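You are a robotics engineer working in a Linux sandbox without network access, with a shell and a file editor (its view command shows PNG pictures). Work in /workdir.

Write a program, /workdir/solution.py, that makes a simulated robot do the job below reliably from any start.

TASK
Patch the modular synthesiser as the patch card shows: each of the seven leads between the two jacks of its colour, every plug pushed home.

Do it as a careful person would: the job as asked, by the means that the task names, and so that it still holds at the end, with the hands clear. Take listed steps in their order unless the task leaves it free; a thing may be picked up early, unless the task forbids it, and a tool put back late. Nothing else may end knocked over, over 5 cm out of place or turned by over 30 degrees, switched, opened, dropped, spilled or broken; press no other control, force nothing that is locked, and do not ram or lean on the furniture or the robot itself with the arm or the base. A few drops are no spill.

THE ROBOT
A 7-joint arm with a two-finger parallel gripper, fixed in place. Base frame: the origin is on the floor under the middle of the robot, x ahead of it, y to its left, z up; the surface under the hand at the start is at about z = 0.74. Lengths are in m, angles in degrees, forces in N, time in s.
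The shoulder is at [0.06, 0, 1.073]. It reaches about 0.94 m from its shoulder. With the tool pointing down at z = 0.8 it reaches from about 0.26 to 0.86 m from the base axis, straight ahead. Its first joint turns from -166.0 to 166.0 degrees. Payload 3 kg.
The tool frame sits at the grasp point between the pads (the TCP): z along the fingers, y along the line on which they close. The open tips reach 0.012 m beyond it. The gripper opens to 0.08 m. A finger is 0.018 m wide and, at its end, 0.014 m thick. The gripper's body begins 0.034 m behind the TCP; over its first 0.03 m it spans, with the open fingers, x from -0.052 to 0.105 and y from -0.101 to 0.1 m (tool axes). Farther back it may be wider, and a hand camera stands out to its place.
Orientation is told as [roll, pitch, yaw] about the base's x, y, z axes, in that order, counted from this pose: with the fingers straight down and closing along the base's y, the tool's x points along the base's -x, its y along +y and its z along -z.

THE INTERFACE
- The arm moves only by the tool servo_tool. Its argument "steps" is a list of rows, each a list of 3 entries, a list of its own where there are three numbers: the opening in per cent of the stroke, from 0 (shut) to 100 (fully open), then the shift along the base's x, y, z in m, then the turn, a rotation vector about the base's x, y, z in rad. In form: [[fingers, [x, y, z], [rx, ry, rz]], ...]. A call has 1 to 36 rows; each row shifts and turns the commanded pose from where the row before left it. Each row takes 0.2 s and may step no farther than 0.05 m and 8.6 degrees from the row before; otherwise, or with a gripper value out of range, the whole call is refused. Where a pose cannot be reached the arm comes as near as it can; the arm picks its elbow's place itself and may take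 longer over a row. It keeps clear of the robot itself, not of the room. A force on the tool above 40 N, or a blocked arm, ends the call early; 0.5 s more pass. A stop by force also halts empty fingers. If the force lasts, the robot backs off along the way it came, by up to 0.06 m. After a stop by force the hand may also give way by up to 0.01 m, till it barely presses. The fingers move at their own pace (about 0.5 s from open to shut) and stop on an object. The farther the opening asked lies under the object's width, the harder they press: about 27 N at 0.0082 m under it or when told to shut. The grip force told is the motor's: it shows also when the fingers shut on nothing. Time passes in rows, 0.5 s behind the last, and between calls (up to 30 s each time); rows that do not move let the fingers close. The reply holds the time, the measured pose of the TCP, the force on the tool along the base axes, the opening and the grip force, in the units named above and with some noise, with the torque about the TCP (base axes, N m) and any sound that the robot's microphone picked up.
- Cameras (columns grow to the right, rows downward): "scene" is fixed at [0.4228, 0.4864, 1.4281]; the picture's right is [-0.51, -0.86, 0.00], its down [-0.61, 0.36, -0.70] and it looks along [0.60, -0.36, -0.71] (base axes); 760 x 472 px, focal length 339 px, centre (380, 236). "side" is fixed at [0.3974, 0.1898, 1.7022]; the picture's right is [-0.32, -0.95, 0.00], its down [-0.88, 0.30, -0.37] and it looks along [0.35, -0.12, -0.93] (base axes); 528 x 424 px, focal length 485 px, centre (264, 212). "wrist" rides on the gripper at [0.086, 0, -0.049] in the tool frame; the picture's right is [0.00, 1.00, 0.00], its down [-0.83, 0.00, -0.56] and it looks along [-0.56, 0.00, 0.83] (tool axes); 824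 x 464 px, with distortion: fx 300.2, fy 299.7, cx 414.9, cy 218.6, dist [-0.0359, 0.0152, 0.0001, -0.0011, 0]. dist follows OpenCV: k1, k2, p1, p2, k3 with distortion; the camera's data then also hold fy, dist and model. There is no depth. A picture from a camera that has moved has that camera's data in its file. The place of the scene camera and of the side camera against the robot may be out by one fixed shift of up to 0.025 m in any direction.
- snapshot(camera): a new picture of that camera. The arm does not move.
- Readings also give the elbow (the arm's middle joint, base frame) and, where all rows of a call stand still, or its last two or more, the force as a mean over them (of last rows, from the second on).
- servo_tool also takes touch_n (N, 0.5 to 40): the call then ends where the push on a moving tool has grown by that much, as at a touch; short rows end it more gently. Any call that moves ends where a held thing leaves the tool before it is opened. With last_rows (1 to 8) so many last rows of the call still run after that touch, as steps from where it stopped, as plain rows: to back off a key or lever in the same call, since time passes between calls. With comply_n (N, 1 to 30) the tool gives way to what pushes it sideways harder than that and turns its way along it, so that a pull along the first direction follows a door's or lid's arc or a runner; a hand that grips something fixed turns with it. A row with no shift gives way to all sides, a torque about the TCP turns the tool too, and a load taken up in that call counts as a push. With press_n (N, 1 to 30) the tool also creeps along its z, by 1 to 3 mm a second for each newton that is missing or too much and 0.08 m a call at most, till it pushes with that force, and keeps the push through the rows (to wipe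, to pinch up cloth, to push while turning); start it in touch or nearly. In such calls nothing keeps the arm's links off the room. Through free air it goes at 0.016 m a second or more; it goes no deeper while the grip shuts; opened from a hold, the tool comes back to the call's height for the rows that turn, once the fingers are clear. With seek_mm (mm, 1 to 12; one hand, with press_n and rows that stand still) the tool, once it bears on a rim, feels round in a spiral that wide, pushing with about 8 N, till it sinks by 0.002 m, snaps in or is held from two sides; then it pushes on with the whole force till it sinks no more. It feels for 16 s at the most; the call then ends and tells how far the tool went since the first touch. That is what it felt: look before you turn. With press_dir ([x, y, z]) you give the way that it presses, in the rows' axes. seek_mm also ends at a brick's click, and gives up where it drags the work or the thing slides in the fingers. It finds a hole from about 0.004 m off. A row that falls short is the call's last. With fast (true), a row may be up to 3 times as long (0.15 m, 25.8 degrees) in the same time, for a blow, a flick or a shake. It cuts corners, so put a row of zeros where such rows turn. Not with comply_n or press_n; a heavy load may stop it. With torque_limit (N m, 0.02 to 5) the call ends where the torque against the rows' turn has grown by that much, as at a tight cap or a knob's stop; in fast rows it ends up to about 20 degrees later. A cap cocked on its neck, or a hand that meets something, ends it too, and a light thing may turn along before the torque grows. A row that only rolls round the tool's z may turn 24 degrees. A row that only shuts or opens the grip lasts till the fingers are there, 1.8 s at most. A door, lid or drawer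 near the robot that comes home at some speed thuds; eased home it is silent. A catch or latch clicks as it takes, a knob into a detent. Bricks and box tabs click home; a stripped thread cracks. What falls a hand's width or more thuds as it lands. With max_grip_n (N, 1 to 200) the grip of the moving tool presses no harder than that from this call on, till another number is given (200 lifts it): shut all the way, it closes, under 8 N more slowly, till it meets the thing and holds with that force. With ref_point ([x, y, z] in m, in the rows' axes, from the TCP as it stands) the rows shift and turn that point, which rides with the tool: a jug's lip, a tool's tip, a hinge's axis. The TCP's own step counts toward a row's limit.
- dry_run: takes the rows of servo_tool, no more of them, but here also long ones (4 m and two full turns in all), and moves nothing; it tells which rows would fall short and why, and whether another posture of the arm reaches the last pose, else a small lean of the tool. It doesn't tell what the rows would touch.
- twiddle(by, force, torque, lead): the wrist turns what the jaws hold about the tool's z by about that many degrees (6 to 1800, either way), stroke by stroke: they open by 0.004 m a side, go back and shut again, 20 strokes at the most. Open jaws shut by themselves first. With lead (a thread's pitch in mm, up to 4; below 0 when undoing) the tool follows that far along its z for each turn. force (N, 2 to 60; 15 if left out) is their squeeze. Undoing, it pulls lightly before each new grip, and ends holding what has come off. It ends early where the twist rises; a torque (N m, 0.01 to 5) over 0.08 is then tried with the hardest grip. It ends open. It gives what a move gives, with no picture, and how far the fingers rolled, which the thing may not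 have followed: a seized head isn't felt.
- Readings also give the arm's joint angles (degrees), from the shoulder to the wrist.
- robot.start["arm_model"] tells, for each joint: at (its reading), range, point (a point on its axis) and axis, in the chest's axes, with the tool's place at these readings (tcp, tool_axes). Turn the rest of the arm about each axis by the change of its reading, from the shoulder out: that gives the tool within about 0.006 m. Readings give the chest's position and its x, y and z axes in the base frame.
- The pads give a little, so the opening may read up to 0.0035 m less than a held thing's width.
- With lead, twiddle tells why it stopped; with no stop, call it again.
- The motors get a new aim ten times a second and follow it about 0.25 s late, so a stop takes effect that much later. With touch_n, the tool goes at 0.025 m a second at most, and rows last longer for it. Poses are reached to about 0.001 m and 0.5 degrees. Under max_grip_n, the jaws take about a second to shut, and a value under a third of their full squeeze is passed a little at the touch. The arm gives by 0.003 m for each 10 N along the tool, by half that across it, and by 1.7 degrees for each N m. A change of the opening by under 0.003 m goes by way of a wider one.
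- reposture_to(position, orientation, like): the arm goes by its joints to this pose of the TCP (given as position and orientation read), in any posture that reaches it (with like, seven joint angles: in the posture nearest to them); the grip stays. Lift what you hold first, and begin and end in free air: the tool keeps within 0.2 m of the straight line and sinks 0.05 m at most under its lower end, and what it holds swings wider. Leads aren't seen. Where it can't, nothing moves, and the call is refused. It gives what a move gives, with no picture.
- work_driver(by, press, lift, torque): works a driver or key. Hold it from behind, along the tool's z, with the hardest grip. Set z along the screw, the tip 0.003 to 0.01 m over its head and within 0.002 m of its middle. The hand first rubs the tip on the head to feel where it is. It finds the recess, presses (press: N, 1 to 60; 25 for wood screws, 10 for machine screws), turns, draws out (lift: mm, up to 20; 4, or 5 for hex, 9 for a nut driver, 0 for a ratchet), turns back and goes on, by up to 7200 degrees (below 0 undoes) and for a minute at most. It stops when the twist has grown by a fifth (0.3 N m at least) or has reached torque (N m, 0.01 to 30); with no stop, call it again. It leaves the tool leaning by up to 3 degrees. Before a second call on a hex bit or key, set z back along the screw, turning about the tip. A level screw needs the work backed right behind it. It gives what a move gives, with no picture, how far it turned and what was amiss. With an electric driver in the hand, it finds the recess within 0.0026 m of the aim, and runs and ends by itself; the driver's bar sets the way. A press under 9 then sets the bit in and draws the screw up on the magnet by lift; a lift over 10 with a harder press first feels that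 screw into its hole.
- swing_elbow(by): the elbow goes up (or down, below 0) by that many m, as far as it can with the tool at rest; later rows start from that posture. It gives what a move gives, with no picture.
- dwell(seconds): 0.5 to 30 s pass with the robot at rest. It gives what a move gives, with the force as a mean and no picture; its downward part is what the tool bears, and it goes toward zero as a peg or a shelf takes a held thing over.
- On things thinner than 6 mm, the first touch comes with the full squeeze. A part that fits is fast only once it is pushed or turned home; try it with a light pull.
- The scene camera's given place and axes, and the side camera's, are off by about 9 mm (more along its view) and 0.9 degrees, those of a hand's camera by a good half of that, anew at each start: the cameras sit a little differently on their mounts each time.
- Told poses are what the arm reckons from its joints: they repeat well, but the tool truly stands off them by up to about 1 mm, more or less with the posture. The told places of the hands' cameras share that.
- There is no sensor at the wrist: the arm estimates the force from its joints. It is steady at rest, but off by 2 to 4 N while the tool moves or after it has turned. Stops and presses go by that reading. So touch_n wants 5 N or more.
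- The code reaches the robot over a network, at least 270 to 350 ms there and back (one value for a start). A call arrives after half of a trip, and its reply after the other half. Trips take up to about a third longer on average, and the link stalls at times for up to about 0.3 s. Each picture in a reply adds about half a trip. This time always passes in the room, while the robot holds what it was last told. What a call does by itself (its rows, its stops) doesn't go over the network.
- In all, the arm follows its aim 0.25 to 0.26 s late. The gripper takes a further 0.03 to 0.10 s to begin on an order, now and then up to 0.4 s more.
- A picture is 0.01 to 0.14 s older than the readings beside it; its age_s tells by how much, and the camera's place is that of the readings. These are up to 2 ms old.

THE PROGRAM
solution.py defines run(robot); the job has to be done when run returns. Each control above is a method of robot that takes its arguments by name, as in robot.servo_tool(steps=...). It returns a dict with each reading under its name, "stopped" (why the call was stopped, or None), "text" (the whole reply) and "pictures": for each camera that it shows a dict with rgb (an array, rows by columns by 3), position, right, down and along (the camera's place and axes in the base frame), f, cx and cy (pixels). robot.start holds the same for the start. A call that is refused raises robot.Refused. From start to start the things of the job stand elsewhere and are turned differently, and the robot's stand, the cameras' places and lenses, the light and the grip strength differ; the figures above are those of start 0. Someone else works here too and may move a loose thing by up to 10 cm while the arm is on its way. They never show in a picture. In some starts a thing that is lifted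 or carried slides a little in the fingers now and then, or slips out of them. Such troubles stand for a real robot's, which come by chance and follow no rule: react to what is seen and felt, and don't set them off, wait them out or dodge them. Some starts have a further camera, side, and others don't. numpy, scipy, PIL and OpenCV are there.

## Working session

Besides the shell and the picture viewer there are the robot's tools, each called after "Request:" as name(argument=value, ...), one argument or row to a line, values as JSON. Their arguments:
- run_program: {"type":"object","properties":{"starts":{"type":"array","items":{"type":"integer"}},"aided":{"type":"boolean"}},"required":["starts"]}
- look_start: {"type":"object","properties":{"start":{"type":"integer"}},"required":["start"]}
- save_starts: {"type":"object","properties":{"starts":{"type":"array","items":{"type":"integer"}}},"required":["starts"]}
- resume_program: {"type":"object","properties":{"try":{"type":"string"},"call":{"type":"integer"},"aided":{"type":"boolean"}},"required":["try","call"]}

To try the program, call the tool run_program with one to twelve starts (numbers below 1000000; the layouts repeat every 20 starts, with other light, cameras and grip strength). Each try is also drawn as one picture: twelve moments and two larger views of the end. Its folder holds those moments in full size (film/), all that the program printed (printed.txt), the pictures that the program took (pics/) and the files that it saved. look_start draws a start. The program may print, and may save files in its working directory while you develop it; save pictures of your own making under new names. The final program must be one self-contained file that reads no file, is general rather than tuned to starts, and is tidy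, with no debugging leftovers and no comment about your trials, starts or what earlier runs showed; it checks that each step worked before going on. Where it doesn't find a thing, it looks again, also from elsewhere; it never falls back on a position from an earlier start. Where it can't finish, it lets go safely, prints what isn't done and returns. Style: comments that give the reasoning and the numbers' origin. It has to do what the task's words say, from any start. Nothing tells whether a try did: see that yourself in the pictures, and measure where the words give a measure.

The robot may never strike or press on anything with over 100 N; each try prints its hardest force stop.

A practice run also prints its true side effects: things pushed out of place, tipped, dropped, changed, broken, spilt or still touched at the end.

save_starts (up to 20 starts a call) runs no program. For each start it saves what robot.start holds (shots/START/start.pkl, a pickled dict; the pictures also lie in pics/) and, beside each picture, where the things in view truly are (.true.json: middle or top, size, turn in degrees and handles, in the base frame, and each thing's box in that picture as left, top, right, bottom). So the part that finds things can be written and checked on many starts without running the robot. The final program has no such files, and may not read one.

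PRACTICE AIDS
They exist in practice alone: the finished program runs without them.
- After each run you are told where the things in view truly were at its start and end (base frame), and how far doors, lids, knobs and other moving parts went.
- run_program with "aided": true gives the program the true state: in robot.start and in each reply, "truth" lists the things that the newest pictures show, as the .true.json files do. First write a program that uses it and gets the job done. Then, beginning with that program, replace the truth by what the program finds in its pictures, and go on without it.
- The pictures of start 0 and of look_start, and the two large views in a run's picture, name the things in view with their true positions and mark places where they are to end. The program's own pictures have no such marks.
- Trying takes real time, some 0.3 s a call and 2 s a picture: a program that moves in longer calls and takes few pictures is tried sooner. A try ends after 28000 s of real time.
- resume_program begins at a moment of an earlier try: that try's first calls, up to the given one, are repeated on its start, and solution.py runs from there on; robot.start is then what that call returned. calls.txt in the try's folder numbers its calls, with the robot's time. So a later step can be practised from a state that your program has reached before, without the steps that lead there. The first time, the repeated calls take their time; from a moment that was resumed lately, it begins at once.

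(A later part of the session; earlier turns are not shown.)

View /workdir/pics/a.png

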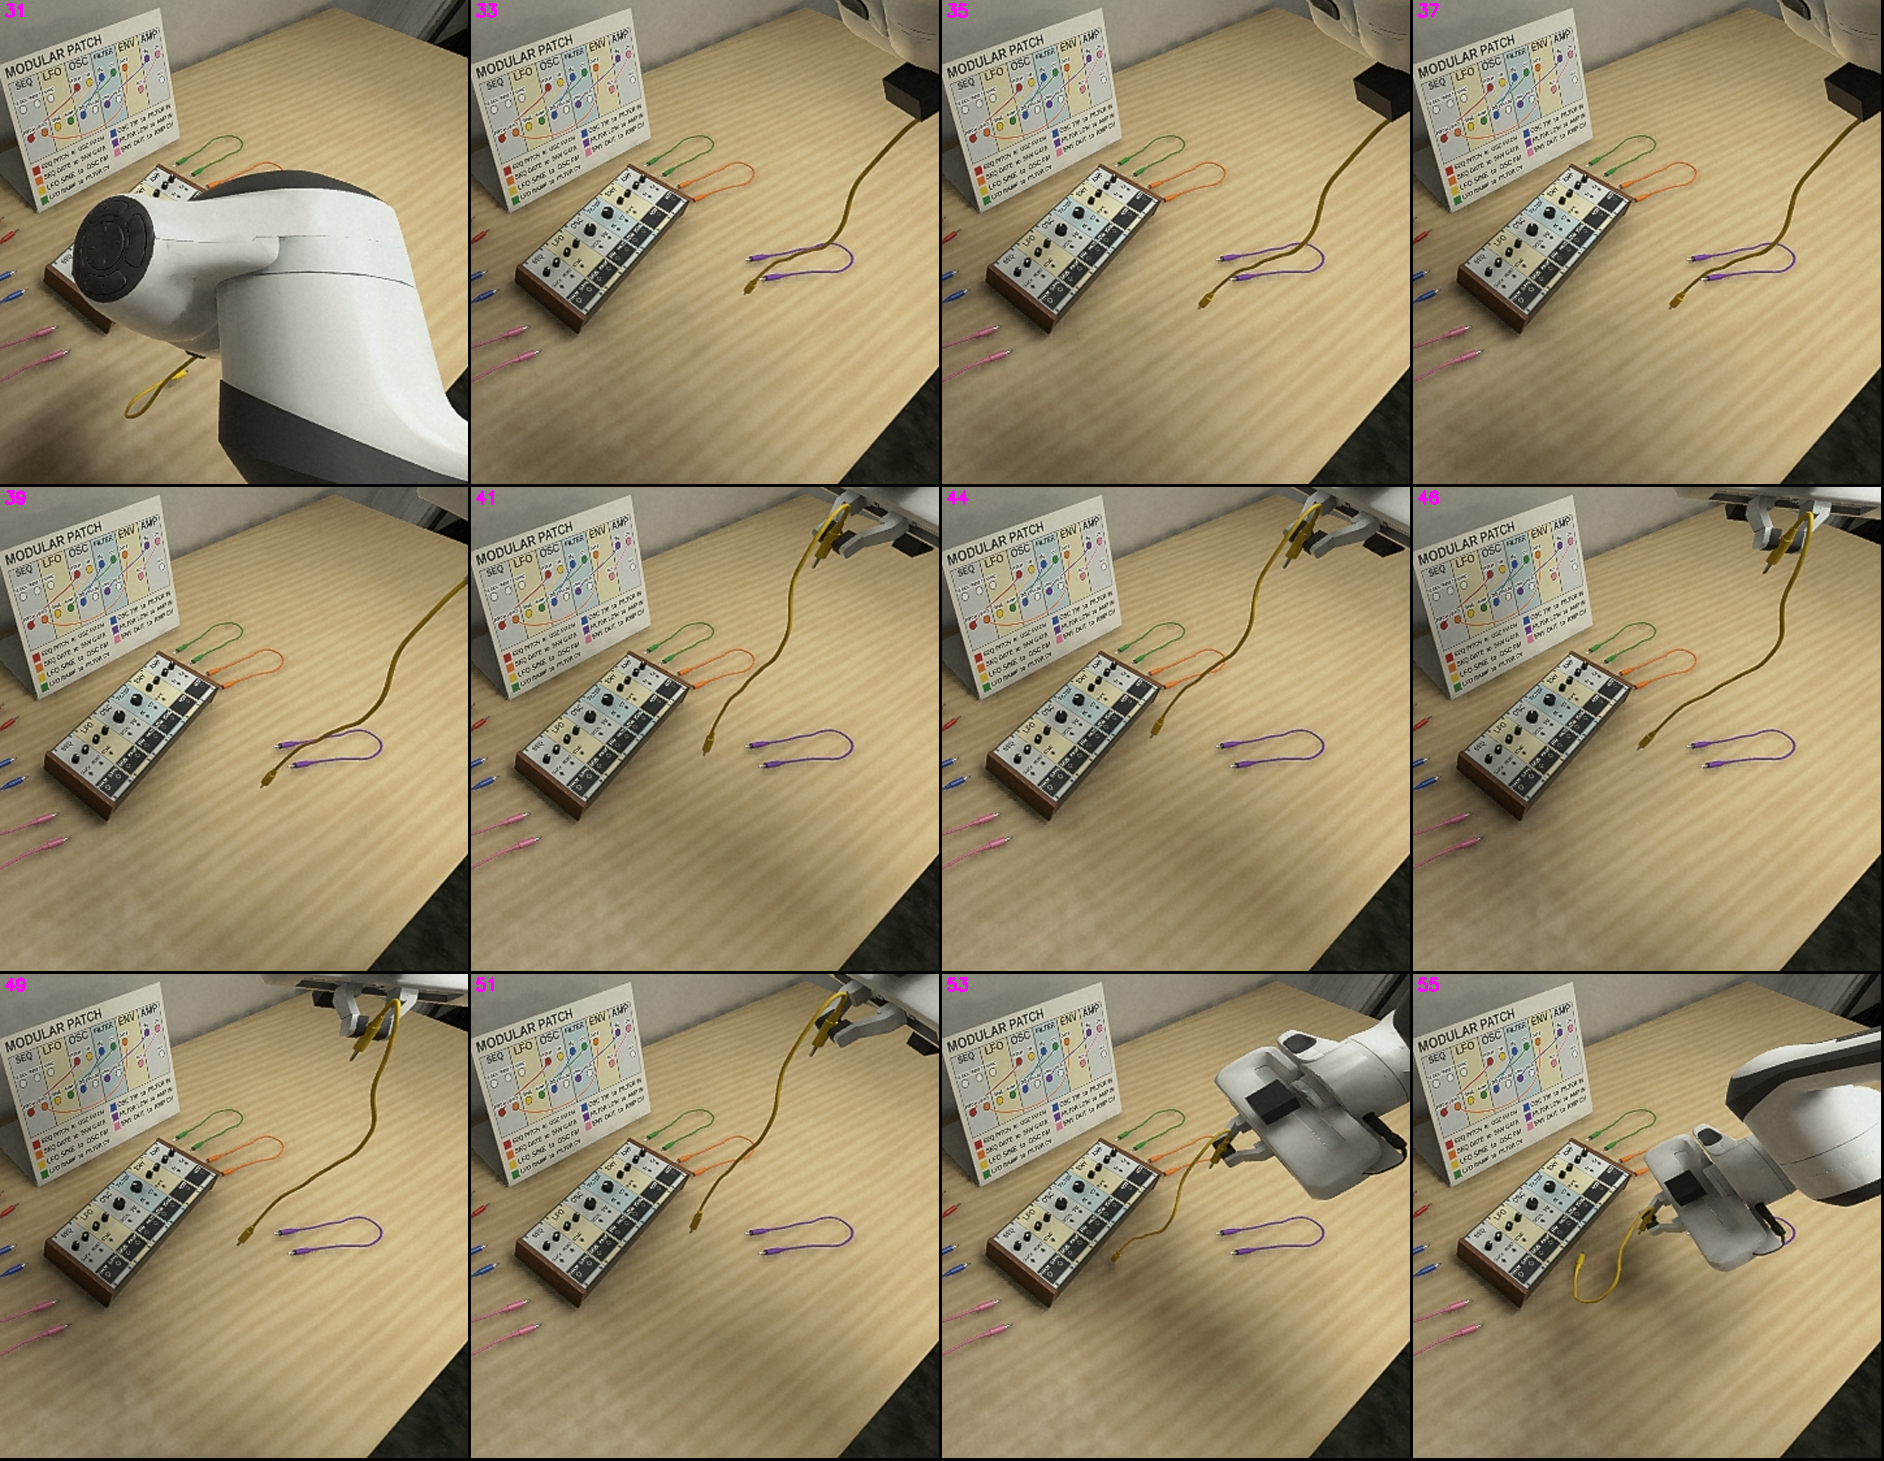

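```bash
cd /workdir; cat > dev/lg.sh <<'E'
#!/bin/bash
# lg.sh run pattern before after : compact log excerpts
grep -B$3 -A$4 -m${5:-3} "$2" /workdir/runs/$1/log.txt | sed -e 's/ w=[0-9]*//' -e "s/{'position.*//" -e 's/the commanded pose is now.*//' -e 's/, / /g' | cut -c1-230
E
chmod +x dev/lg.sh; dev/lg.sh 010_start7 "MISHAP stopped" 3 0 8; echo; dev/lg.sh 010_start0 "MISHAP the plug did" 13 0 1;  dev/lg.sh 010_start0 "MISHAP no plug" 5 0 3
```

```text
   #206 snap wrist
   #207 servo[3] t=404.6 p=[0.3975 -0.0827 0.7666] o=[-0.2 0.2 107.0] f=[0.5 -0.3 -1.9] g=0.0179 q=[2 16 -7 161 34 3 -146] e=[0.23 -0.0 1.35]  
   #208 servo[4] t=406.4 p=[0.3974 -0.0823 0.7531] o=[0.1 0.0 107.0] f=[-0.3 0.2 -0.4] g=0.0179 q=[-3 20 -2 160 36 1 -148] e=[0.24 -0.01 1.34]  ['stopped in row 4: the force on the tool passed its limit at 40 N (the readings are f
MISHAP stopped in row 4: the force on the tool passed its limit at 40 N (the readings are from after the stop); 
--
   #217 snap wrist
   #218 servo[3] t=426.9 p=[0.3996 -0.0858 0.7653] o=[-0.4 -0.2 -72.5] f=[2.6 0.1 -3.3] g=0.0179 q=[-12 16 -2 162 2 2 58] e=[0.22 -0.04 1.35]  
   #219 servo[4] t=429.0 p=[0.3995 -0.0862 0.7531] o=[0.3 -0.2 -72.5] f=[2.3 -0.6 -1.5] g=0.0179 q=[-14 19 0 161 2 -1 57] e=[0.24 -0.04 1.34]  ['stopped in row 4: the force on the tool passed its limit at 40 N (the readings are fr
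MISHAP stopped in row 4: the force on the tool passed its limit at 40 N (the readings are from after the stop); 
--
grip orange False [0.3029 0.4692 0.755 ] -35 30 12.1
   #638 dry_run every row is in reach
   #639 servo[14] t=1272.3 p=[0.3429 0.4105 0.936] o=[-0.3 30.0 -33.6] f=[2.4 -3.4 -3.4] g=0.0177 q=[24 7 24 133 35 52 56] e=[0.15 0.08 1.38]  ['stopped in row 12: the force on the tool passed its limit at 57 N (the readings are f
MISHAP stopped in row 12: the force on the tool passed its limit at 57 N (the readings are from after the stop); 
--
   #841 snap wrist
   #842 servo[3] t=1700.5 p=[0.3749 -0.0478 0.7664] o=[0.3 0.2 158.6] f=[0.1 0.5 1.2] g=0.0179 q=[15 16 -9 163 55 3 -208] e=[0.22 0.03 1.35]  
   #843 servo[4] t=1702.3 p=[0.3746 -0.0489 0.753] o=[-0.2 0.2 158.6] f=[0.1 -0.7 0.5] g=0.0179 q=[0 19 4 162 55 -2 -210] e=[0.24 0.01 1.34]  ['stopped in row 4: the force on the tool passed its limit at 40 N (the readings are fro
MISHAP stopped in row 4: the force on the tool passed its limit at 40 N (the readings are from after the stop); 
--
   #890 servo[12] t=1819.1 p=[0.4355 -0.2352 1.2402] o=[0.3 0.2 -82.7] f=[2.7 -1.6 -2.9] g=0.0089 q=[11 -26 -34 115 -14 87 64] e=[-0.01 -0.06 1.39]  
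   #891 servo[36] t=1827.1 p=[0.3966 -0.0273 0.8868] o=[-0.1 -0.1 100.5] f=[-0.2 1.1 -0.1] g=0.0089 q=[60 -40 -77 162 -60 47 -64] e=[0.03 -0.21 1.33]  
   #892 servo[6] t=1829.8 p=[0.3763 0.081 0.763] o=[-0.3 0.0 100.8] f=[-0.2 -1.8 1.3] g=0.0089 q=[108 -46 -116 157 -93 40 -26] e=[0.21 -0.22 1.26]  ['stopped in row 6: the force on the tool passed its limit at 40 N (the readings a
MISHAP stopped in row 6: the force on the tool passed its limit at 40 N (the readings are from after the stop); 

poke 0.003 [ 0.0007  0.     -0.0056] 8.4
   #392 servo[6] t=767.2 p=[0.6901 -0.0073 0.8156] o=[0.0 -45.8 35.3] f=[0.7 -1.5 1.8] g=0.0090 q=[32 40 -37 118 114 44 -128] e=[0.3 0.09 1.27] {'touch_n': 15} ["stopped in row 6: the force on the tool changed by as much as was as
   #393 snap wrist
held blue 19.4 0.75 10.0
push False 6.1
   #394 servo[5] t=769.7 p=[0.6897 -0.0074 0.8151] o=[0.2 -45.3 35.1] f=[-0.5 -3.1 2.8] g=0.0090 q=[32 40 -36 118 114 44 -128] e=[0.3 0.09 1.27] {'touch_n': 15} ["stopped in row 5: the force on the tool changed by as much as was a
   #395 snap wrist
held blue 19.1 0.75 10.0
push False 5.7
   #396 servo[5] t=772.4 p=[0.6895 -0.0074 0.8144] o=[0.0 -45.5 35.0] f=[-0.6 -2.4 1.4] g=0.0090 q=[31 40 -36 118 114 43 -128] e=[0.3 0.09 1.27] {'touch_n': 15} ["stopped in row 5: the force on the tool changed by as much as was a
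   #397 snap wrist
held blue 19.1 0.74 10.0
push False 5.1
MISHAP the plug did not go home
held pink 20.1 0.78 10.2
poke 0.0 [ 0.0004  0.0001 -0.0063] 7.7
   #987 servo[6] t=1904.5 p=[0.7198 -0.1448 0.8106] o=[0.0 -45.3 34.8] f=[-2.9 -0.4 10.2] g=0.0085 q=[3 42 -22 106 97 44 -127] e=[0.33 -0.02 1.26] {'touch_n': 15} ['heard: snap']
   #988 snap wrist
held pink 8.9 0.24 10.2
MISHAP no plug sits between the pads
--
held pink 11.4 0.69 10.5
push False 10.7
   #1017 servo[7] t=1957.4 p=[0.7191 -0.1472 0.8077] o=[-0.1 -45.2 35.0] f=[-3.6 -1.0 3.3] g=0.0092 q=[5 43 -24 106 98 46 -127] e=[0.33 -0.01 1.25] {'touch_n': 15} ["stopped in row 7: the force on the tool changed by as much as wa
   #1018 snap wrist
held pink 34.4 0.05 10.5
MISHAP no plug sits between the pads
--
held pink 17.4 0.82 10.1
poke 0.0 [ 0.0005  0.     -0.0056] 8.4
   #1061 servo[6] t=2047.7 p=[0.7197 -0.1448 0.8083] o=[0.1 -45.1 35.1] f=[1.2 -0.1 8.0] g=0.0091 q=[0 42 -18 106 95 42 -127] e=[0.33 -0.03 1.26] {'touch_n': 15} ['heard: snap']
   #1062 snap wrist
held pink 16.4 0.04 10.1
MISHAP no plug sits between the pads
```

```bash
cd /workdir; ls dev dev/src runs | head -100; wc -l dev/src/*.py; cat dev/src/10_geometry.py dev/src/20_panel.py
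```

```text
dev:
ba0.py
base0.py
build.sh
cal8.pkl
debug.py
e1.py
e2.py
e3.py
e4.py
e5.py
e6.py
e7.py
e8.py
geo.py
kin.py
lg.sh
lib.py
mont.py
sh.py
src
t1.py
t2.py
t3.py
t4.py
t5.py
t6.py
t7.py
t8.py
t9.py

dev/src:
10_geometry.py
20_panel.py
25_colour.py
30_card.py
40_table.py
50_arm.py
60_grips.py
70_job.py

runs:
002_start0
003_start0
004_start0
005_start0
006_start0
007_start0
008_start1
008_start10
008_start16
008_start19
008_start2
008_start7
009_start17
009_start19
009_start9
010_start0
010_start1
010_start7
011_start0
  144 dev/src/10_geometry.py
  164 dev/src/20_panel.py
   31 dev/src/25_colour.py
   65 dev/src/30_card.py
  152 dev/src/40_table.py
  119 dev/src/50_arm.py
  107 dev/src/60_grips.py
  325 dev/src/70_job.py
 1107 total
import copy

import cv2
import numpy as np
from scipy.optimize import least_squares, minimize
from scipy.spatial.transform import Rotation

MM = 0.001
UP = np.array([0.0, 0.0, 1.0])
TABLE_Z = 0.74                  # from the robot's description
PANEL_Z = TABLE_Z + 50 * MM     # the case is 50 mm high


# ---------------------------------------------------------------- geometry

def turn(axis, degrees):
    return Rotation.from_euler(axis, degrees, degrees=True).as_matrix()


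def heading(degrees):
    """The level unit vector at this angle from the base's x."""
    return np.array([np.cos(np.radians(degrees)), np.sin(np.radians(degrees)), 0.0])


def bearing(vector):
    return np.degrees(np.arctan2(vector[1], vector[0]))


def wrap(degrees):
    return (degrees + 180.0) % 360.0 - 180.0


def norm(vector):
    return np.linalg.norm(vector, axis=-1)


def raised(point, z):
    return np.array([point[0], point[1], z])


FINGERS_DOWN = np.diag([-1.0, 1.0, -1.0])


def attitude(yaw, lean):
    """Tool axes (columns).  The camera's side faces away from heading(yaw);
    a positive lean tips the fingers towards that side and lifts the camera."""
    return turn('z', yaw) @ turn('y', lean) @ FINGERS_DOWN


class Frame:
    """Origin and axes (columns) in the base frame."""

    def __init__(self, origin, axes):
        self.origin = np.array(origin, float)
        self.axes = np.array(axes, float)

    @classmethod
    def facing(cls, origin, yaw, tilt=0.0):
        """As seen by one who looks along yaw: u to the right, v away (tilted up), w out of the plane."""
        return cls(origin, turn('z', yaw - 90.0) @ turn('x', tilt))

    @property
    def yaw(self):
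        return wrap(bearing(self.axes[:, 0]) + 90.0)

    def world(self, points):
        return self.origin + np.asarray(points, float) @ self.axes.T

    def local(self, points):
        return (np.asarray(points, float) - self.origin) @ self.axes

    def nudged(self, step):
        """Shifted by step[:3] and turned by the rotation vector step[3:], both in its own axes."""
        return Frame(self.world(step[:3]), self.axes @ Rotation.from_rotvec(step[3:]).as_matrix())


class Grid:
    """A raster on a frame's u-v plane: columns run along u, rows against v."""

    def __init__(self, u_range, v_range, pitch):
        self.left, self.top, self.pitch = u_range[0], v_range[1], pitch
        self.shape = (round((v_range[1] - v_range[0]) / pitch) + 1, round((u_range[1] - u_range[0]) / pitch) + 1)

    def point(self, column, row):
        return np.stack([self.left + column * self.pitch, self.top - row * self.pitch, 0.0 * column], -1)

    def points(self):
        rows, columns = np.indices(self.shape)
        return self.point(columns, rows)

    def cell(self, points):
        points = np.asarray(points)
        return np.stack([points[..., 0] - self.left, self.top - points[..., 1]], -1) / self.pitch


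class View:
    """A picture and the camera that took it."""

    def __init__(self, picture):
        self.rgb = np.ascontiguousarray(picture['rgb'][..., :3]).astype(np.float32)
        self.told = Frame(picture['position'], np.transpose([picture['right'], picture['down'], picture['along']]))
        self.camera = self.told
        self.focal = np.array([picture['f'], picture.get('fy', picture['f'])])
        self.centre = np.array([picture['cx'], picture['cy']])
        self.distortion = picture.get('dist', [0.0] * 5)

    def mounted(self, error):
        """The same picture, with the camera where it truly sits on its mount."""
        view = copy.copy(self)
        view.camera = self.told.nudged(error)
        return view

    def project(self, points):
        """Pixels of base-frame points; those behind the lens land far outside the picture."""
        seen = self.camera.local(points)
        depth = np.maximum(seen[..., 2], 0.3 * np.abs(seen[..., :2]).max(-1) + 1e-6)
        x, y = seen[..., 0] / depth, seen[..., 1] / depth
        k1, k2, p1, p2, k3 = self.distortion
        r2 = x * x + y * y
        gain = 1 + r2 * (k1 + r2 * (k2 + r2 * k3))
        bent = np.stack([x * gain + 2 * p1 * x * y + p2 * (r2 + 2 * x * x),
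                         y * gain + 2 * p2 * x * y + p1 * (r2 + 2 * y * y)], -1)
        return self.centre + self.focal * bent

    def sample(self, points, image=None):
        """The picture (or a map of it) at a 2-D array of base-frame points; 0 outside."""
        pixels = self.project(points).astype(np.float32)
        return cv2.remap(self.rgb if image is None else image, pixels, None, cv2.INTER_LINEAR)


def blur(image, sigma):
    return cv2.GaussianBlur(image, (0, 0), sigma)


def peak(scores):
    """(height, column, row) of a score map's best cell, refined by a parabola through its neighbours."""
    row, column = np.unravel_index(np.argmax(scores), scores.shape)

    def refined(line, i):
        if not 0 < i < len(line) - 1:
            return float(i)
        return i + 0.5 * (line[i - 1] - line[i + 1]) / min(line[i - 1] + line[i + 1] - 2 * line[i], -1e-9)

    return scores[row, column], refined(scores[row], column), refined(scores[:, column], row)


# ---------------------------------------------------------------- the synthesiser
# Sizes were measured on rectified close-ups.  The panel's frame has its origin in
# the middle of the face, u from SEQ to AMP, and v from the jacks to the knobs.

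MODULE = 56 * MM
MODULE_TINTS = [(215, 215, 208), (228, 220, 170), (215, 215, 208), (185, 210, 212), (228, 220, 170), (215, 215, 208)]
MODULE_US = (np.arange(6) - 2.5) * MODULE
CASE = np.array([181, 69]) * MM                 # half its length and depth, cheeks included
ROW_V = {'back': -9 * MM, 'front': -43 * MM}
JACKS = ([('back', column) for column in (0, 1, 2, 4, 5, 6, 7, 8, 10, 11)]
         + [('front', column) for column in (0, 1, 2, 3, 4, 5, 6, 7, 9, 11)])
SCREWS = [(u + side * 20.17 * MM, end * 60.65 * MM, 0.0) for u in MODULE_US for side in (-1, 1) for end in (-1, 1)]


def jack_point(jack):
    row, column = jack
    return np.array([(column - 5.5) * MODULE / 2, ROW_V[row], 0.0])


class Sketch:
    """A drawing of something flat on a grid, with soft edges."""

    def __init__(self, grid, colour):
        self.points, self.pitch = grid.points()[..., :2], grid.pitch
        self.image = np.full(grid.shape + (3,), colour, np.float32)

    def _paint(self, outside, colour):
        cover = np.clip(0.5 - outside / self.pitch, 0, 1)[..., None]
        self.image += (cover * (np.array(colour) - self.image)).astype(np.float32)

    def box(self, middle, half, colour):
        self._paint((np.abs(self.points - middle[:2]) - half).max(-1), colour)

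    def disc(self, middle, radius, colour):
        self._paint(norm(self.points - middle[:2]) - radius, colour)


def sketch_panel(grid):
    sketch = Sketch(grid, (190, 160, 110))
    sketch.box((0, 0), CASE - 1 * MM, (95, 60, 35))
    sketch.box((0, 0), (3 * MODULE, 66.3 * MM), (55, 55, 50))
    for number, (u, tint) in enumerate(zip(MODULE_US, MODULE_TINTS)):
        sketch.box((u, 0), (27.7 * MM, 64.25 * MM), tint)
        sketch.box((u, -41 * MM), (25.6 * MM, 15.3 * MM), 70)
        sketch.box((u, 52 * MM), (13 * MM, 4 * MM), 0.7 * np.array(tint))      # the module's name
        for side, radius in ([(0, 10.5)] if number in (2, 3) else [(-14, 6), (14, 6)]):
            sketch.disc((u + side * MM, 24 * MM), radius * MM, 45)              # its knobs
    for screw in SCREWS:
        sketch.disc(screw, 2.6 * MM, 95)
    for jack in JACKS:
        u, v, _ = jack_point(jack)
        sketch.box((u, v + 10 * MM), (9 * MM, 3 * MM), 150)                     # its label
        sketch.disc((u, v), 4.1 * MM, 140)
        sketch.disc((u, v), 2.1 * MM, 35)
    return sketch.image


def spot_panel(view):
    """(score, frame) of the best match of the panel's sketch anywhere before the robot."""
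    pitch = 4 * MM
    outline = Grid((-0.18, 0.18), (-0.064, 0.064), pitch)
    pattern = blur(sketch_panel(outline), 0.8)
    area = Grid((-0.7, 0.7), (0.3, 1.05), pitch)
    points, soft = area.points(), blur(view.rgb, 0.8)
    best = (-1.0, None)
    for yaw in range(-100, 101, 3):
        plane = Frame.facing((0, 0, PANEL_Z), yaw)
        image = view.sample(plane.world(points), soft)
        score, column, row = peak(cv2.matchTemplate(image, pattern, cv2.TM_CCOEFF_NORMED))
        if score > best[0]:
            best = (score, Frame.facing(plane.world(area.point(column, row) - outline.point(0, 0)), yaw))
    return best


# Flat, sharply printed spots, each with the half size of the patch that is matched:
# the screws, the rear corners of neighbouring output boxes, and the jacks.
LANDMARKS = ([(screw, (5 * MM, 5 * MM)) for screw in SCREWS]
             + [((u, -25.7 * MM, 0.0), (7 * MM, 3.5 * MM)) for u in MODULE_US[1:] - MODULE / 2]
             + [(jack_point(jack), (5 * MM, 5 * MM)) for jack in JACKS])
FINE_GRID = Grid((-0.2, 0.2), (-0.095, 0.095), 0.5 * MM)
FINE_SKETCH = blur(sketch_panel(FINE_GRID)[..., 1], 1.2)


def find_landmarks(view, panel, reach):
    """Panel points and the pixels that show them, when the panel's frame is right to within reach."""
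    image = view.sample(panel.world(FINE_GRID.points()))[..., 1]
    radius, near = round(reach / FINE_GRID.pitch), 6
    margin = radius + near
    maps = []
    for point, half in LANDMARKS:
        column, row = np.rint(FINE_GRID.cell(point)).astype(int)
        wide, high = np.rint(np.array(half) / FINE_GRID.pitch).astype(int)
        patch = FINE_SKETCH[row - high:row + high + 1, column - wide:column + wide + 1]
        around = image[row - high - margin:row + high + margin + 1, column - wide - margin:column + wide + margin + 1]
        maps.append(cv2.matchTemplate(around, patch, cv2.TM_CCOEFF_NORMED))
    # The shift that most landmarks agree on rules out look-alikes; each is then sought near that shift.
    agreement = blur(sum(cv2.dilate(np.clip(scores - 0.3, 0, 1), np.ones((7, 7))) for scores in maps), 1.5)
    left, top = np.rint(peak(agreement[near:-near, near:-near])[1:]).astype(int)
    points, found = [], []
    for (point, _), scores in zip(LANDMARKS, maps):
        score, column, row = peak(scores[top:top + 2 * near + 1, left:left + 2 * near + 1])
        if score > 0.7 and 0 < column < 2 * near and 0 < row < 2 * near:
            points.append(point)
            found.append(point + FINE_GRID.pitch * np.array([left + column - margin, margin - top - row, 0]))
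    return np.reshape(points, (-1, 3)), view.project(panel.world(np.reshape(found, (-1, 3))))


PIXEL_NOISE = 0.35
POSE_SPREAD = np.repeat([1 * MM, np.radians(1.0)], 3)       # units of a 6-vector of shift and turn


def calibrate(views, panel):
    """Fits the panel's frame and the camera's error on its mount to pictures from varied attitudes.

    Returns the frame, the error and the number of landmarks that fit in each picture.
    """
    mount_spread = np.repeat([8.0, 0.7], 3) * POSE_SPREAD   # the mount is off by about 5 mm and 0.5 degrees
    arm_spread = np.repeat([0.5, 0.08], 3) * POSE_SPREAD    # the arm's own error differs with its posture
    level_spread = np.array([50, 50, 0.7, 0.1, 0.1, 10]) * POSE_SPREAD
    start = Frame.facing(raised(panel.origin, PANEL_Z), panel.yaw)
    values = np.zeros((2 + len(views), 6))

    def placed(values):
        frame, mount = start.nudged(values[0] * level_spread), values[1] * mount_spread
        return frame, mount, [view.mounted(mount + own * arm_spread) for view, own in zip(views, values[2:])]

    def misses(values):
        frame, _, cameras = placed(values.reshape(-1, 6))
        return [(camera.project(frame.world(points)) - pixels) / PIXEL_NOISE
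                for camera, (points, pixels) in zip(cameras, matches)]

    def residuals(values):
        return np.concatenate([softened(miss).ravel() for miss in misses(values)] + [values])

    for reach in (20 * MM, 12 * MM, 2 * MM):
        panel, mount, cameras = placed(values)
        matches = [find_landmarks(camera, panel, reach) for camera in cameras]
        values = least_squares(residuals, values.ravel(), x_scale='jac', max_nfev=25).x.reshape(-1, 6)
    panel, mount, _ = placed(values)
    return panel, mount, [int((norm(miss) < 3).sum()) for miss in misses(values)]


def softened(miss):
    """Residuals that grow only as a root beyond the noise, so that a false match weighs little."""
    return miss / (1 + (miss ** 2).sum(-1, keepdims=True) / 2) ** 0.3


def refind_panel(view, panel):
    """The panel's frame as this one picture shows it, or None.

    It takes up the arm's error in the present posture, which a fixed frame would not.
    """
    spread = np.array([5, 5, 2, 0.12, 0.12, 0.3]) * POSE_SPREAD
    values = np.zeros(6)

    def misses(values):
        return (view.project(panel.nudged(values * spread).world(points)) - pixels) / PIXEL_NOISE

    for reach in (8 * MM, 1 * MM):
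        points, pixels = find_landmarks(view, panel.nudged(values * spread), reach)
        values = least_squares(lambda x: np.append(softened(misses(x)), x), values, x_scale='jac').x
    return panel.nudged(values * spread) if (norm(misses(values)) < 4).sum() >= 6 else None
```

```bash
cd /workdir; cat dev/src/25_colour.py dev/src/30_card.py dev/src/40_table.py
```

```text
# ---------------------------------------------------------------- colours
# A hue is (log red/green, log blue/green), less that of the panel's grey modules.  This takes
# out the light and the camera's cast; what is left was measured on the card and the leads.

HUES = {'red': (1.0, -0.07), 'orange': (0.57, -0.72), 'yellow': (0.15, -1.12), 'green': (-0.66, -0.57),
        'blue': (-0.44, 0.62), 'purple': (0.44, 0.8), 'pink': (0.5, 0.24)}
COLOURS = list(HUES)
WOOD = np.array([0.12, -0.22], np.float32)


def hue(rgb):
    logs = np.log(rgb + 6.0)                    # the offset keeps the grain of dark pixels down
    return logs[..., ::2] - logs[..., 1:2]


def measure_grey(views, panel):
    """The hue of the bare strip between the jack rows of the three grey modules."""
    strip = [[(u + step * MM, -19 * MM, 0.0) for step in range(-20, 21, 4)] for u in MODULE_US[[0, 2, 5]]]
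    samples = np.concatenate([view.sample(panel.world(strip)).reshape(-1, 3) for view in views])
    return np.median(hue(samples[samples.min(1) > 20]), axis=0)


def classify(hues):
    """For a map of hues: the lead whose colour lies in each one's direction from bare wood,
    and how much of the pixel it covers (0 to 1).  Grain and glare stay under a fifth of the way."""
    ways = (np.array(list(HUES.values())) - WOOD).astype(np.float32)
    number = ((blur(hues, 1.0) - WOOD) @ (ways / norm(ways)[:, None]).T).argmax(-1)
    share = ((hues - WOOD) * (ways / norm(ways)[:, None] ** 2)[number]).sum(-1)
    return number, np.clip((share - 0.2) / 0.55, 0, 1)


# ---------------------------------------------------------------- the patch card
# An A3 sheet that stands at 60 degrees.  Its frame has the origin in the middle of the
# lower edge and v up the sheet.  It shows the modules as stripes and each jack as a dot.

CARD_SIZE = np.array([420, 297]) * MM
CARD_TILT = 60.0
CARD_STRIPE = 66 * MM
CARD_ROW_V = {'back': 209 * MM, 'front': 151 * MM}


def dot_point(jack):
    row, column = jack
    return np.array([(column - 5.5) * CARD_STRIPE / 2, CARD_ROW_V[row], 0.0])


def sketch_card(grid):
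    """What any patch card shows; the dots' colours are left open."""
    sketch = Sketch(grid, (235, 232, 222))
    for number, tint in enumerate(MODULE_TINTS):
        middle = ((number - 2.5) * CARD_STRIPE, 185 * MM)
        sketch.box(middle, (33.5 * MM, 81 * MM), 110)
        sketch.box(middle, (32.5 * MM, 80 * MM), 0.95 * np.array(tint))
    for jack in JACKS:
        sketch.disc(dot_point(jack), 8 * MM, 140)
    for entry in range(7):                      # the legend: a swatch and a line of text for each lead
        u, v = (-190 + 206 * (entry // 4)) * MM, (86 - 22 * (entry % 4)) * MM
        sketch.box((u, v), 8.5 * MM, 120)
        sketch.box((u + 96 * MM, v), (82 * MM, 4.5 * MM), 180)
    return sketch.image


def spot_card(view, panel):
    """(score, frame) of the best match of the card's sketch behind the synthesiser."""
    soft = blur(view.rgb, 0.7)

    def search(middle, pitch, slide, yaws, distances):
        v_range = (0.03, 0.225)                 # the synthesiser may hide the foot, the fingers the top
        pattern = blur(sketch_card(Grid((-0.204, 0.204), v_range, pitch)), 0.8)
        points = Grid((-0.204 - slide, 0.204 + slide), v_range, pitch).points()
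        best = (-1.0, None)
        for yaw in middle.yaw + yaws:
            for distance in distances:
                plane = Frame.facing(middle.origin + distance * heading(yaw), yaw, CARD_TILT)
                scores = cv2.matchTemplate(view.sample(plane.world(points), soft), pattern, cv2.TM_CCOEFF_NORMED)
                score, column, _ = peak(scores)
                if score > best[0]:
                    best = (score, Frame(plane.world([column * pitch - slide, 0, 0]), plane.axes))
        return best

    behind = Frame.facing(raised(panel.origin, TABLE_Z), panel.yaw)
    _, card = search(behind, 6 * MM, 0.21, np.arange(-30, 31, 3), np.arange(0.07, 0.34, 0.009))
    return search(card, 3 * MM, 0.012, np.arange(-3, 4), np.arange(-8, 9, 2) * MM)


def read_card(view, card, grey):
    """{colour: its two jacks}, or None unless each colour is on just two dots."""
    spots = Grid((-4 * MM, 4 * MM), (-4 * MM, 4 * MM), 2 * MM).points().reshape(-1, 3)
    dots = view.sample(card.world([dot_point(jack) + spots for jack in JACKS]))
    known = np.array(list(HUES.values()) + [(0.0, 0.0)])        # unused jacks are white
    nearest = norm(np.median(hue(dots) - grey, axis=1)[:, None] - known).argmin(1)
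    patch = {colour: [jack for jack, number in zip(JACKS, nearest) if number == COLOURS.index(colour)]
             for colour in COLOURS}
    return patch if all(len(jacks) == 2 for jacks in patch.values()) else None


# ---------------------------------------------------------------- the leads on the table
# Sizes were measured on close-ups: a bare pin, a coloured barrel, a tapering sleeve, the cable.

PIN_LENGTH = 14 * MM
BARREL_LENGTH = 26 * MM
BARREL_RADIUS = 5 * MM
LYING_Z = TABLE_Z + BARREL_RADIUS               # of a lying plug's axis


def standardised(patches):
    """Each patch (the last two axes) with zero mean and unit length, so that products are correlations."""
    centred = patches - patches.mean((-2, -1), keepdims=True)
    return centred / np.sqrt((centred ** 2).sum((-2, -1), keepdims=True) + 1.0)


class Shape:
    """A round piece of a lead seen from above, given by its radius (mm) at places (mm) along it."""

    def __init__(self, places, radii):
        self.spots = Grid((-8 * MM, 8 * MM), (places[0] * MM, places[-1] * MM), 1 * MM).points()
        across, along, _ = np.moveaxis(self.spots, -1, 0) / MM
        inside = np.clip(np.interp(along, places, radii) - np.abs(across) + 0.5, 0, 1)
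        self.pattern = standardised(blur(inside.astype(np.float32), 0.8))
        self.half_size = np.array([7, places[-1]]) * MM

    def takes_in(self, frame, points):
        return (np.abs(frame.local(points)[..., :2]) < self.half_size).all(-1)


# A plug's frame has its origin in the middle of the barrel and v towards the cable.
PLUG = Shape([-19, -13.5, -12.5, 12.5, 13.5, 22.5, 23.5, 25], [-1, -1, 5, 5, 4, 2.5, 2, 2])
CABLE = Shape([-8, 8], [2, 2])


def box_corners(frame, u_range, v_range, w_range):
    return frame.world([(u, v, w) for u in u_range for v in v_range for w in w_range])


def blank_hull(mask, pixels):
    cv2.fillConvexPoly(mask, cv2.convexHull(np.rint(np.clip(pixels, -20000, 20000)).astype(np.int32)), 0)


class Table:
    """A map of the table from above; each picture renews the part that it shows."""

    GRID = Grid((-0.65, 0.65), (-0.55, 0.35), 1 * MM)

    def __init__(self, panel, card, grey):
        self.panel, self.card, self.grey = panel, card, grey
        self.frame = Frame.facing(raised(panel.origin, LYING_Z - 1 * MM), panel.yaw)
        self.points = self.frame.world(self.GRID.points())
        self.hues = np.full(self.GRID.shape + (2,), WOOD)
        self.seen = np.zeros(self.GRID.shape, bool)
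        self.top = self.half_size = self.on_top = self.number = self.covered = None

    def cell(self, points):
        return self.GRID.cell(self.frame.local(points))

    def sample(self, image, points):
        cells = self.cell(points).astype(np.float32).reshape(len(points), -1, 2)
        return cv2.remap(image, cells, None, cv2.INTER_LINEAR).reshape(np.shape(points)[:-1])

    def renew(self, view, tool):
        eye = view.camera.origin
        clear = np.ones(view.rgb.shape[:2], np.float32)
        for side in (-1, 1):                    # the fingers, 20 mm apart or less, up to their knuckles
            finger = [(x, side * y, z) for x in (-0.012, 0.012)
                      for y, z in ((0, 0.015), (0.027, 0.015), (0, -0.03), (0.05, -0.03))]
            blank_hull(clear, view.project(tool.world(finger)))
        shown = (view.sample(self.points, clear) > 0.99).astype(np.uint8)
        shown &= norm(self.points[..., :2] - eye[:2]) < 1.4 * (eye[2] - TABLE_Z)    # slanting rays smear
        case = box_corners(self.panel, (-CASE[0], CASE[0]), (-CASE[1], CASE[1]), (TABLE_Z - PANEL_Z, 0.0))
        card = box_corners(self.card, (-0.215, 0.215), (0, min(CARD_SIZE[1], eye[2] - TABLE_Z)), (-0.005, 0.005))
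        for corners in (case, np.vstack([card, [raised(corner, TABLE_Z) for corner in card]])):
            drop = np.maximum(eye[2] - corners[:, 2:], 0.005)
            blank_hull(shown, self.cell(eye + (corners - eye) * (eye[2] - self.frame.origin[2]) / drop))
        shown = cv2.erode(shown, np.ones((5, 5))) > 0
        self.hues[shown] = (hue(view.sample(self.points)) - self.grey)[shown]
        self.seen |= shown
        self.number, self.covered = classify(self.hues)

    def find_edges(self):
        """Fits the rectangle that takes in most wood and least else; the room begins beyond it."""
        soft = blur(self.hues, 3.0)
        wood = np.median(soft[self.seen & (norm(self.points - self.frame.origin) < 0.3)], axis=0)
        # Wall and floor count five times as much, since other furniture may be of wood too.
        other = cv2.morphologyEx((norm(soft - wood) > 0.09).astype(np.uint8), cv2.MORPH_OPEN, np.ones((25, 25)))
        evidence = np.where(self.seen, 1.0 - 6.0 * other, -0.05).astype(np.float32)
        grid = Grid((-0.6, 0.6), (-0.6, 0.6), 5 * MM)
        middle = grid.shape[0] // 2
        best = -np.inf
        for yaw in self.frame.yaw + np.arange(-30, 31):
            frame = Frame.facing(self.frame.origin, yaw)
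            image = self.sample(evidence, frame.world(grid.points()))
            spans = [slice(middle - 40, middle + 40)] * 2
            for axis in (1, 0, 1, 0):
                sums = np.cumsum(image[spans[0]].sum(0) if axis else image[:, spans[1]].sum(1))
                spans[axis] = slice(sums[:middle].argmin() + 1, middle + sums[middle:].argmax() + 1)
            rows, columns = spans
            if image[rows, columns].sum() > best:
                best = image[rows, columns].sum()
                low, high = grid.point(np.array([columns.start, columns.stop]) - 0.5,
                                       np.array([rows.stop, rows.start]) - 0.5)
                self.top, self.half_size = Frame(frame.world((low + high) / 2), frame.axes), (high - low)[:2] / 2
        self.on_top = self.overhang(self.points) < 0.0

    def overhang(self, points):
        """How far points lie beyond the table's edges; negative on the table."""
        return (np.abs(self.top.local(points)[..., :2]) - self.half_size).max(-1)

    def cover(self, colour):
        return self.covered * (self.on_top & (self.number == COLOURS.index(colour)))

    def find(self, shape, cover, sigma, least_score):
        """Frames of the places where the shape lies in a colour's cover, the clearest first.

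        It is sought along the ridges that stay bright under a blur of sigma (mm).
        """
        def scored(points):
            return (standardised(self.sample(cover, points)) * shape.pattern).sum((-2, -1))

        def placed(values):
            return Frame.facing(raised(values * MM, LYING_Z), 3 * values[2])

        soft = blur(cover, sigma)
        places = self.points[soft > np.maximum(0.55, cv2.dilate(soft, np.ones((5, 5))) - 0.03)]
        places = places[::3 + len(places) // 500]
        if not len(places):
            return []
        yaws = np.arange(0, 360, 10)
        scores = np.transpose([scored(places[:, None, None] + shape.spots @ turn('z', yaw - 90).T) for yaw in yaws])
        found = []
        while scores.max() > least_score - 0.15:
            place, way = np.unravel_index(scores.argmax(), scores.shape)
            guess = np.append(places[place, :2] / MM, yaws[way] / 3)
            fit = minimize(lambda values: -scored(placed(values).world(shape.spots)), guess, method='Nelder-Mead',
                           options={'initial_simplex': guess + 1.5 * np.eye(4, 3), 'xatol': 0.05, 'fatol': 1e-3})
            frame = placed(fit.x)
            scores[shape.takes_in(frame, places)] = scores[place] = 0
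            if -fit.fun > least_score and not any(shape.takes_in(other, frame.origin) for other in found):
                found.append(frame)
        return found

    def clutter(self, colour, piece, yaw):
        """Area (square mm) of leads, other than the piece itself, where the fingers would come down on it."""
        spots = Frame.facing(piece.origin, yaw).world(Grid((-23 * MM, 23 * MM), (-9 * MM, 13 * MM), 1 * MM).points())
        column, row = np.moveaxis(np.rint(self.cell(spots)).astype(int), -1, 0)
        at = np.clip(row, 0, self.GRID.shape[0] - 1), np.clip(column, 0, self.GRID.shape[1] - 1)
        own = (self.number[at] == COLOURS.index(colour)) & (np.abs(piece.local(spots)[..., 0]) < 7.5 * MM)
        return self.covered[at][~own].sum()
```

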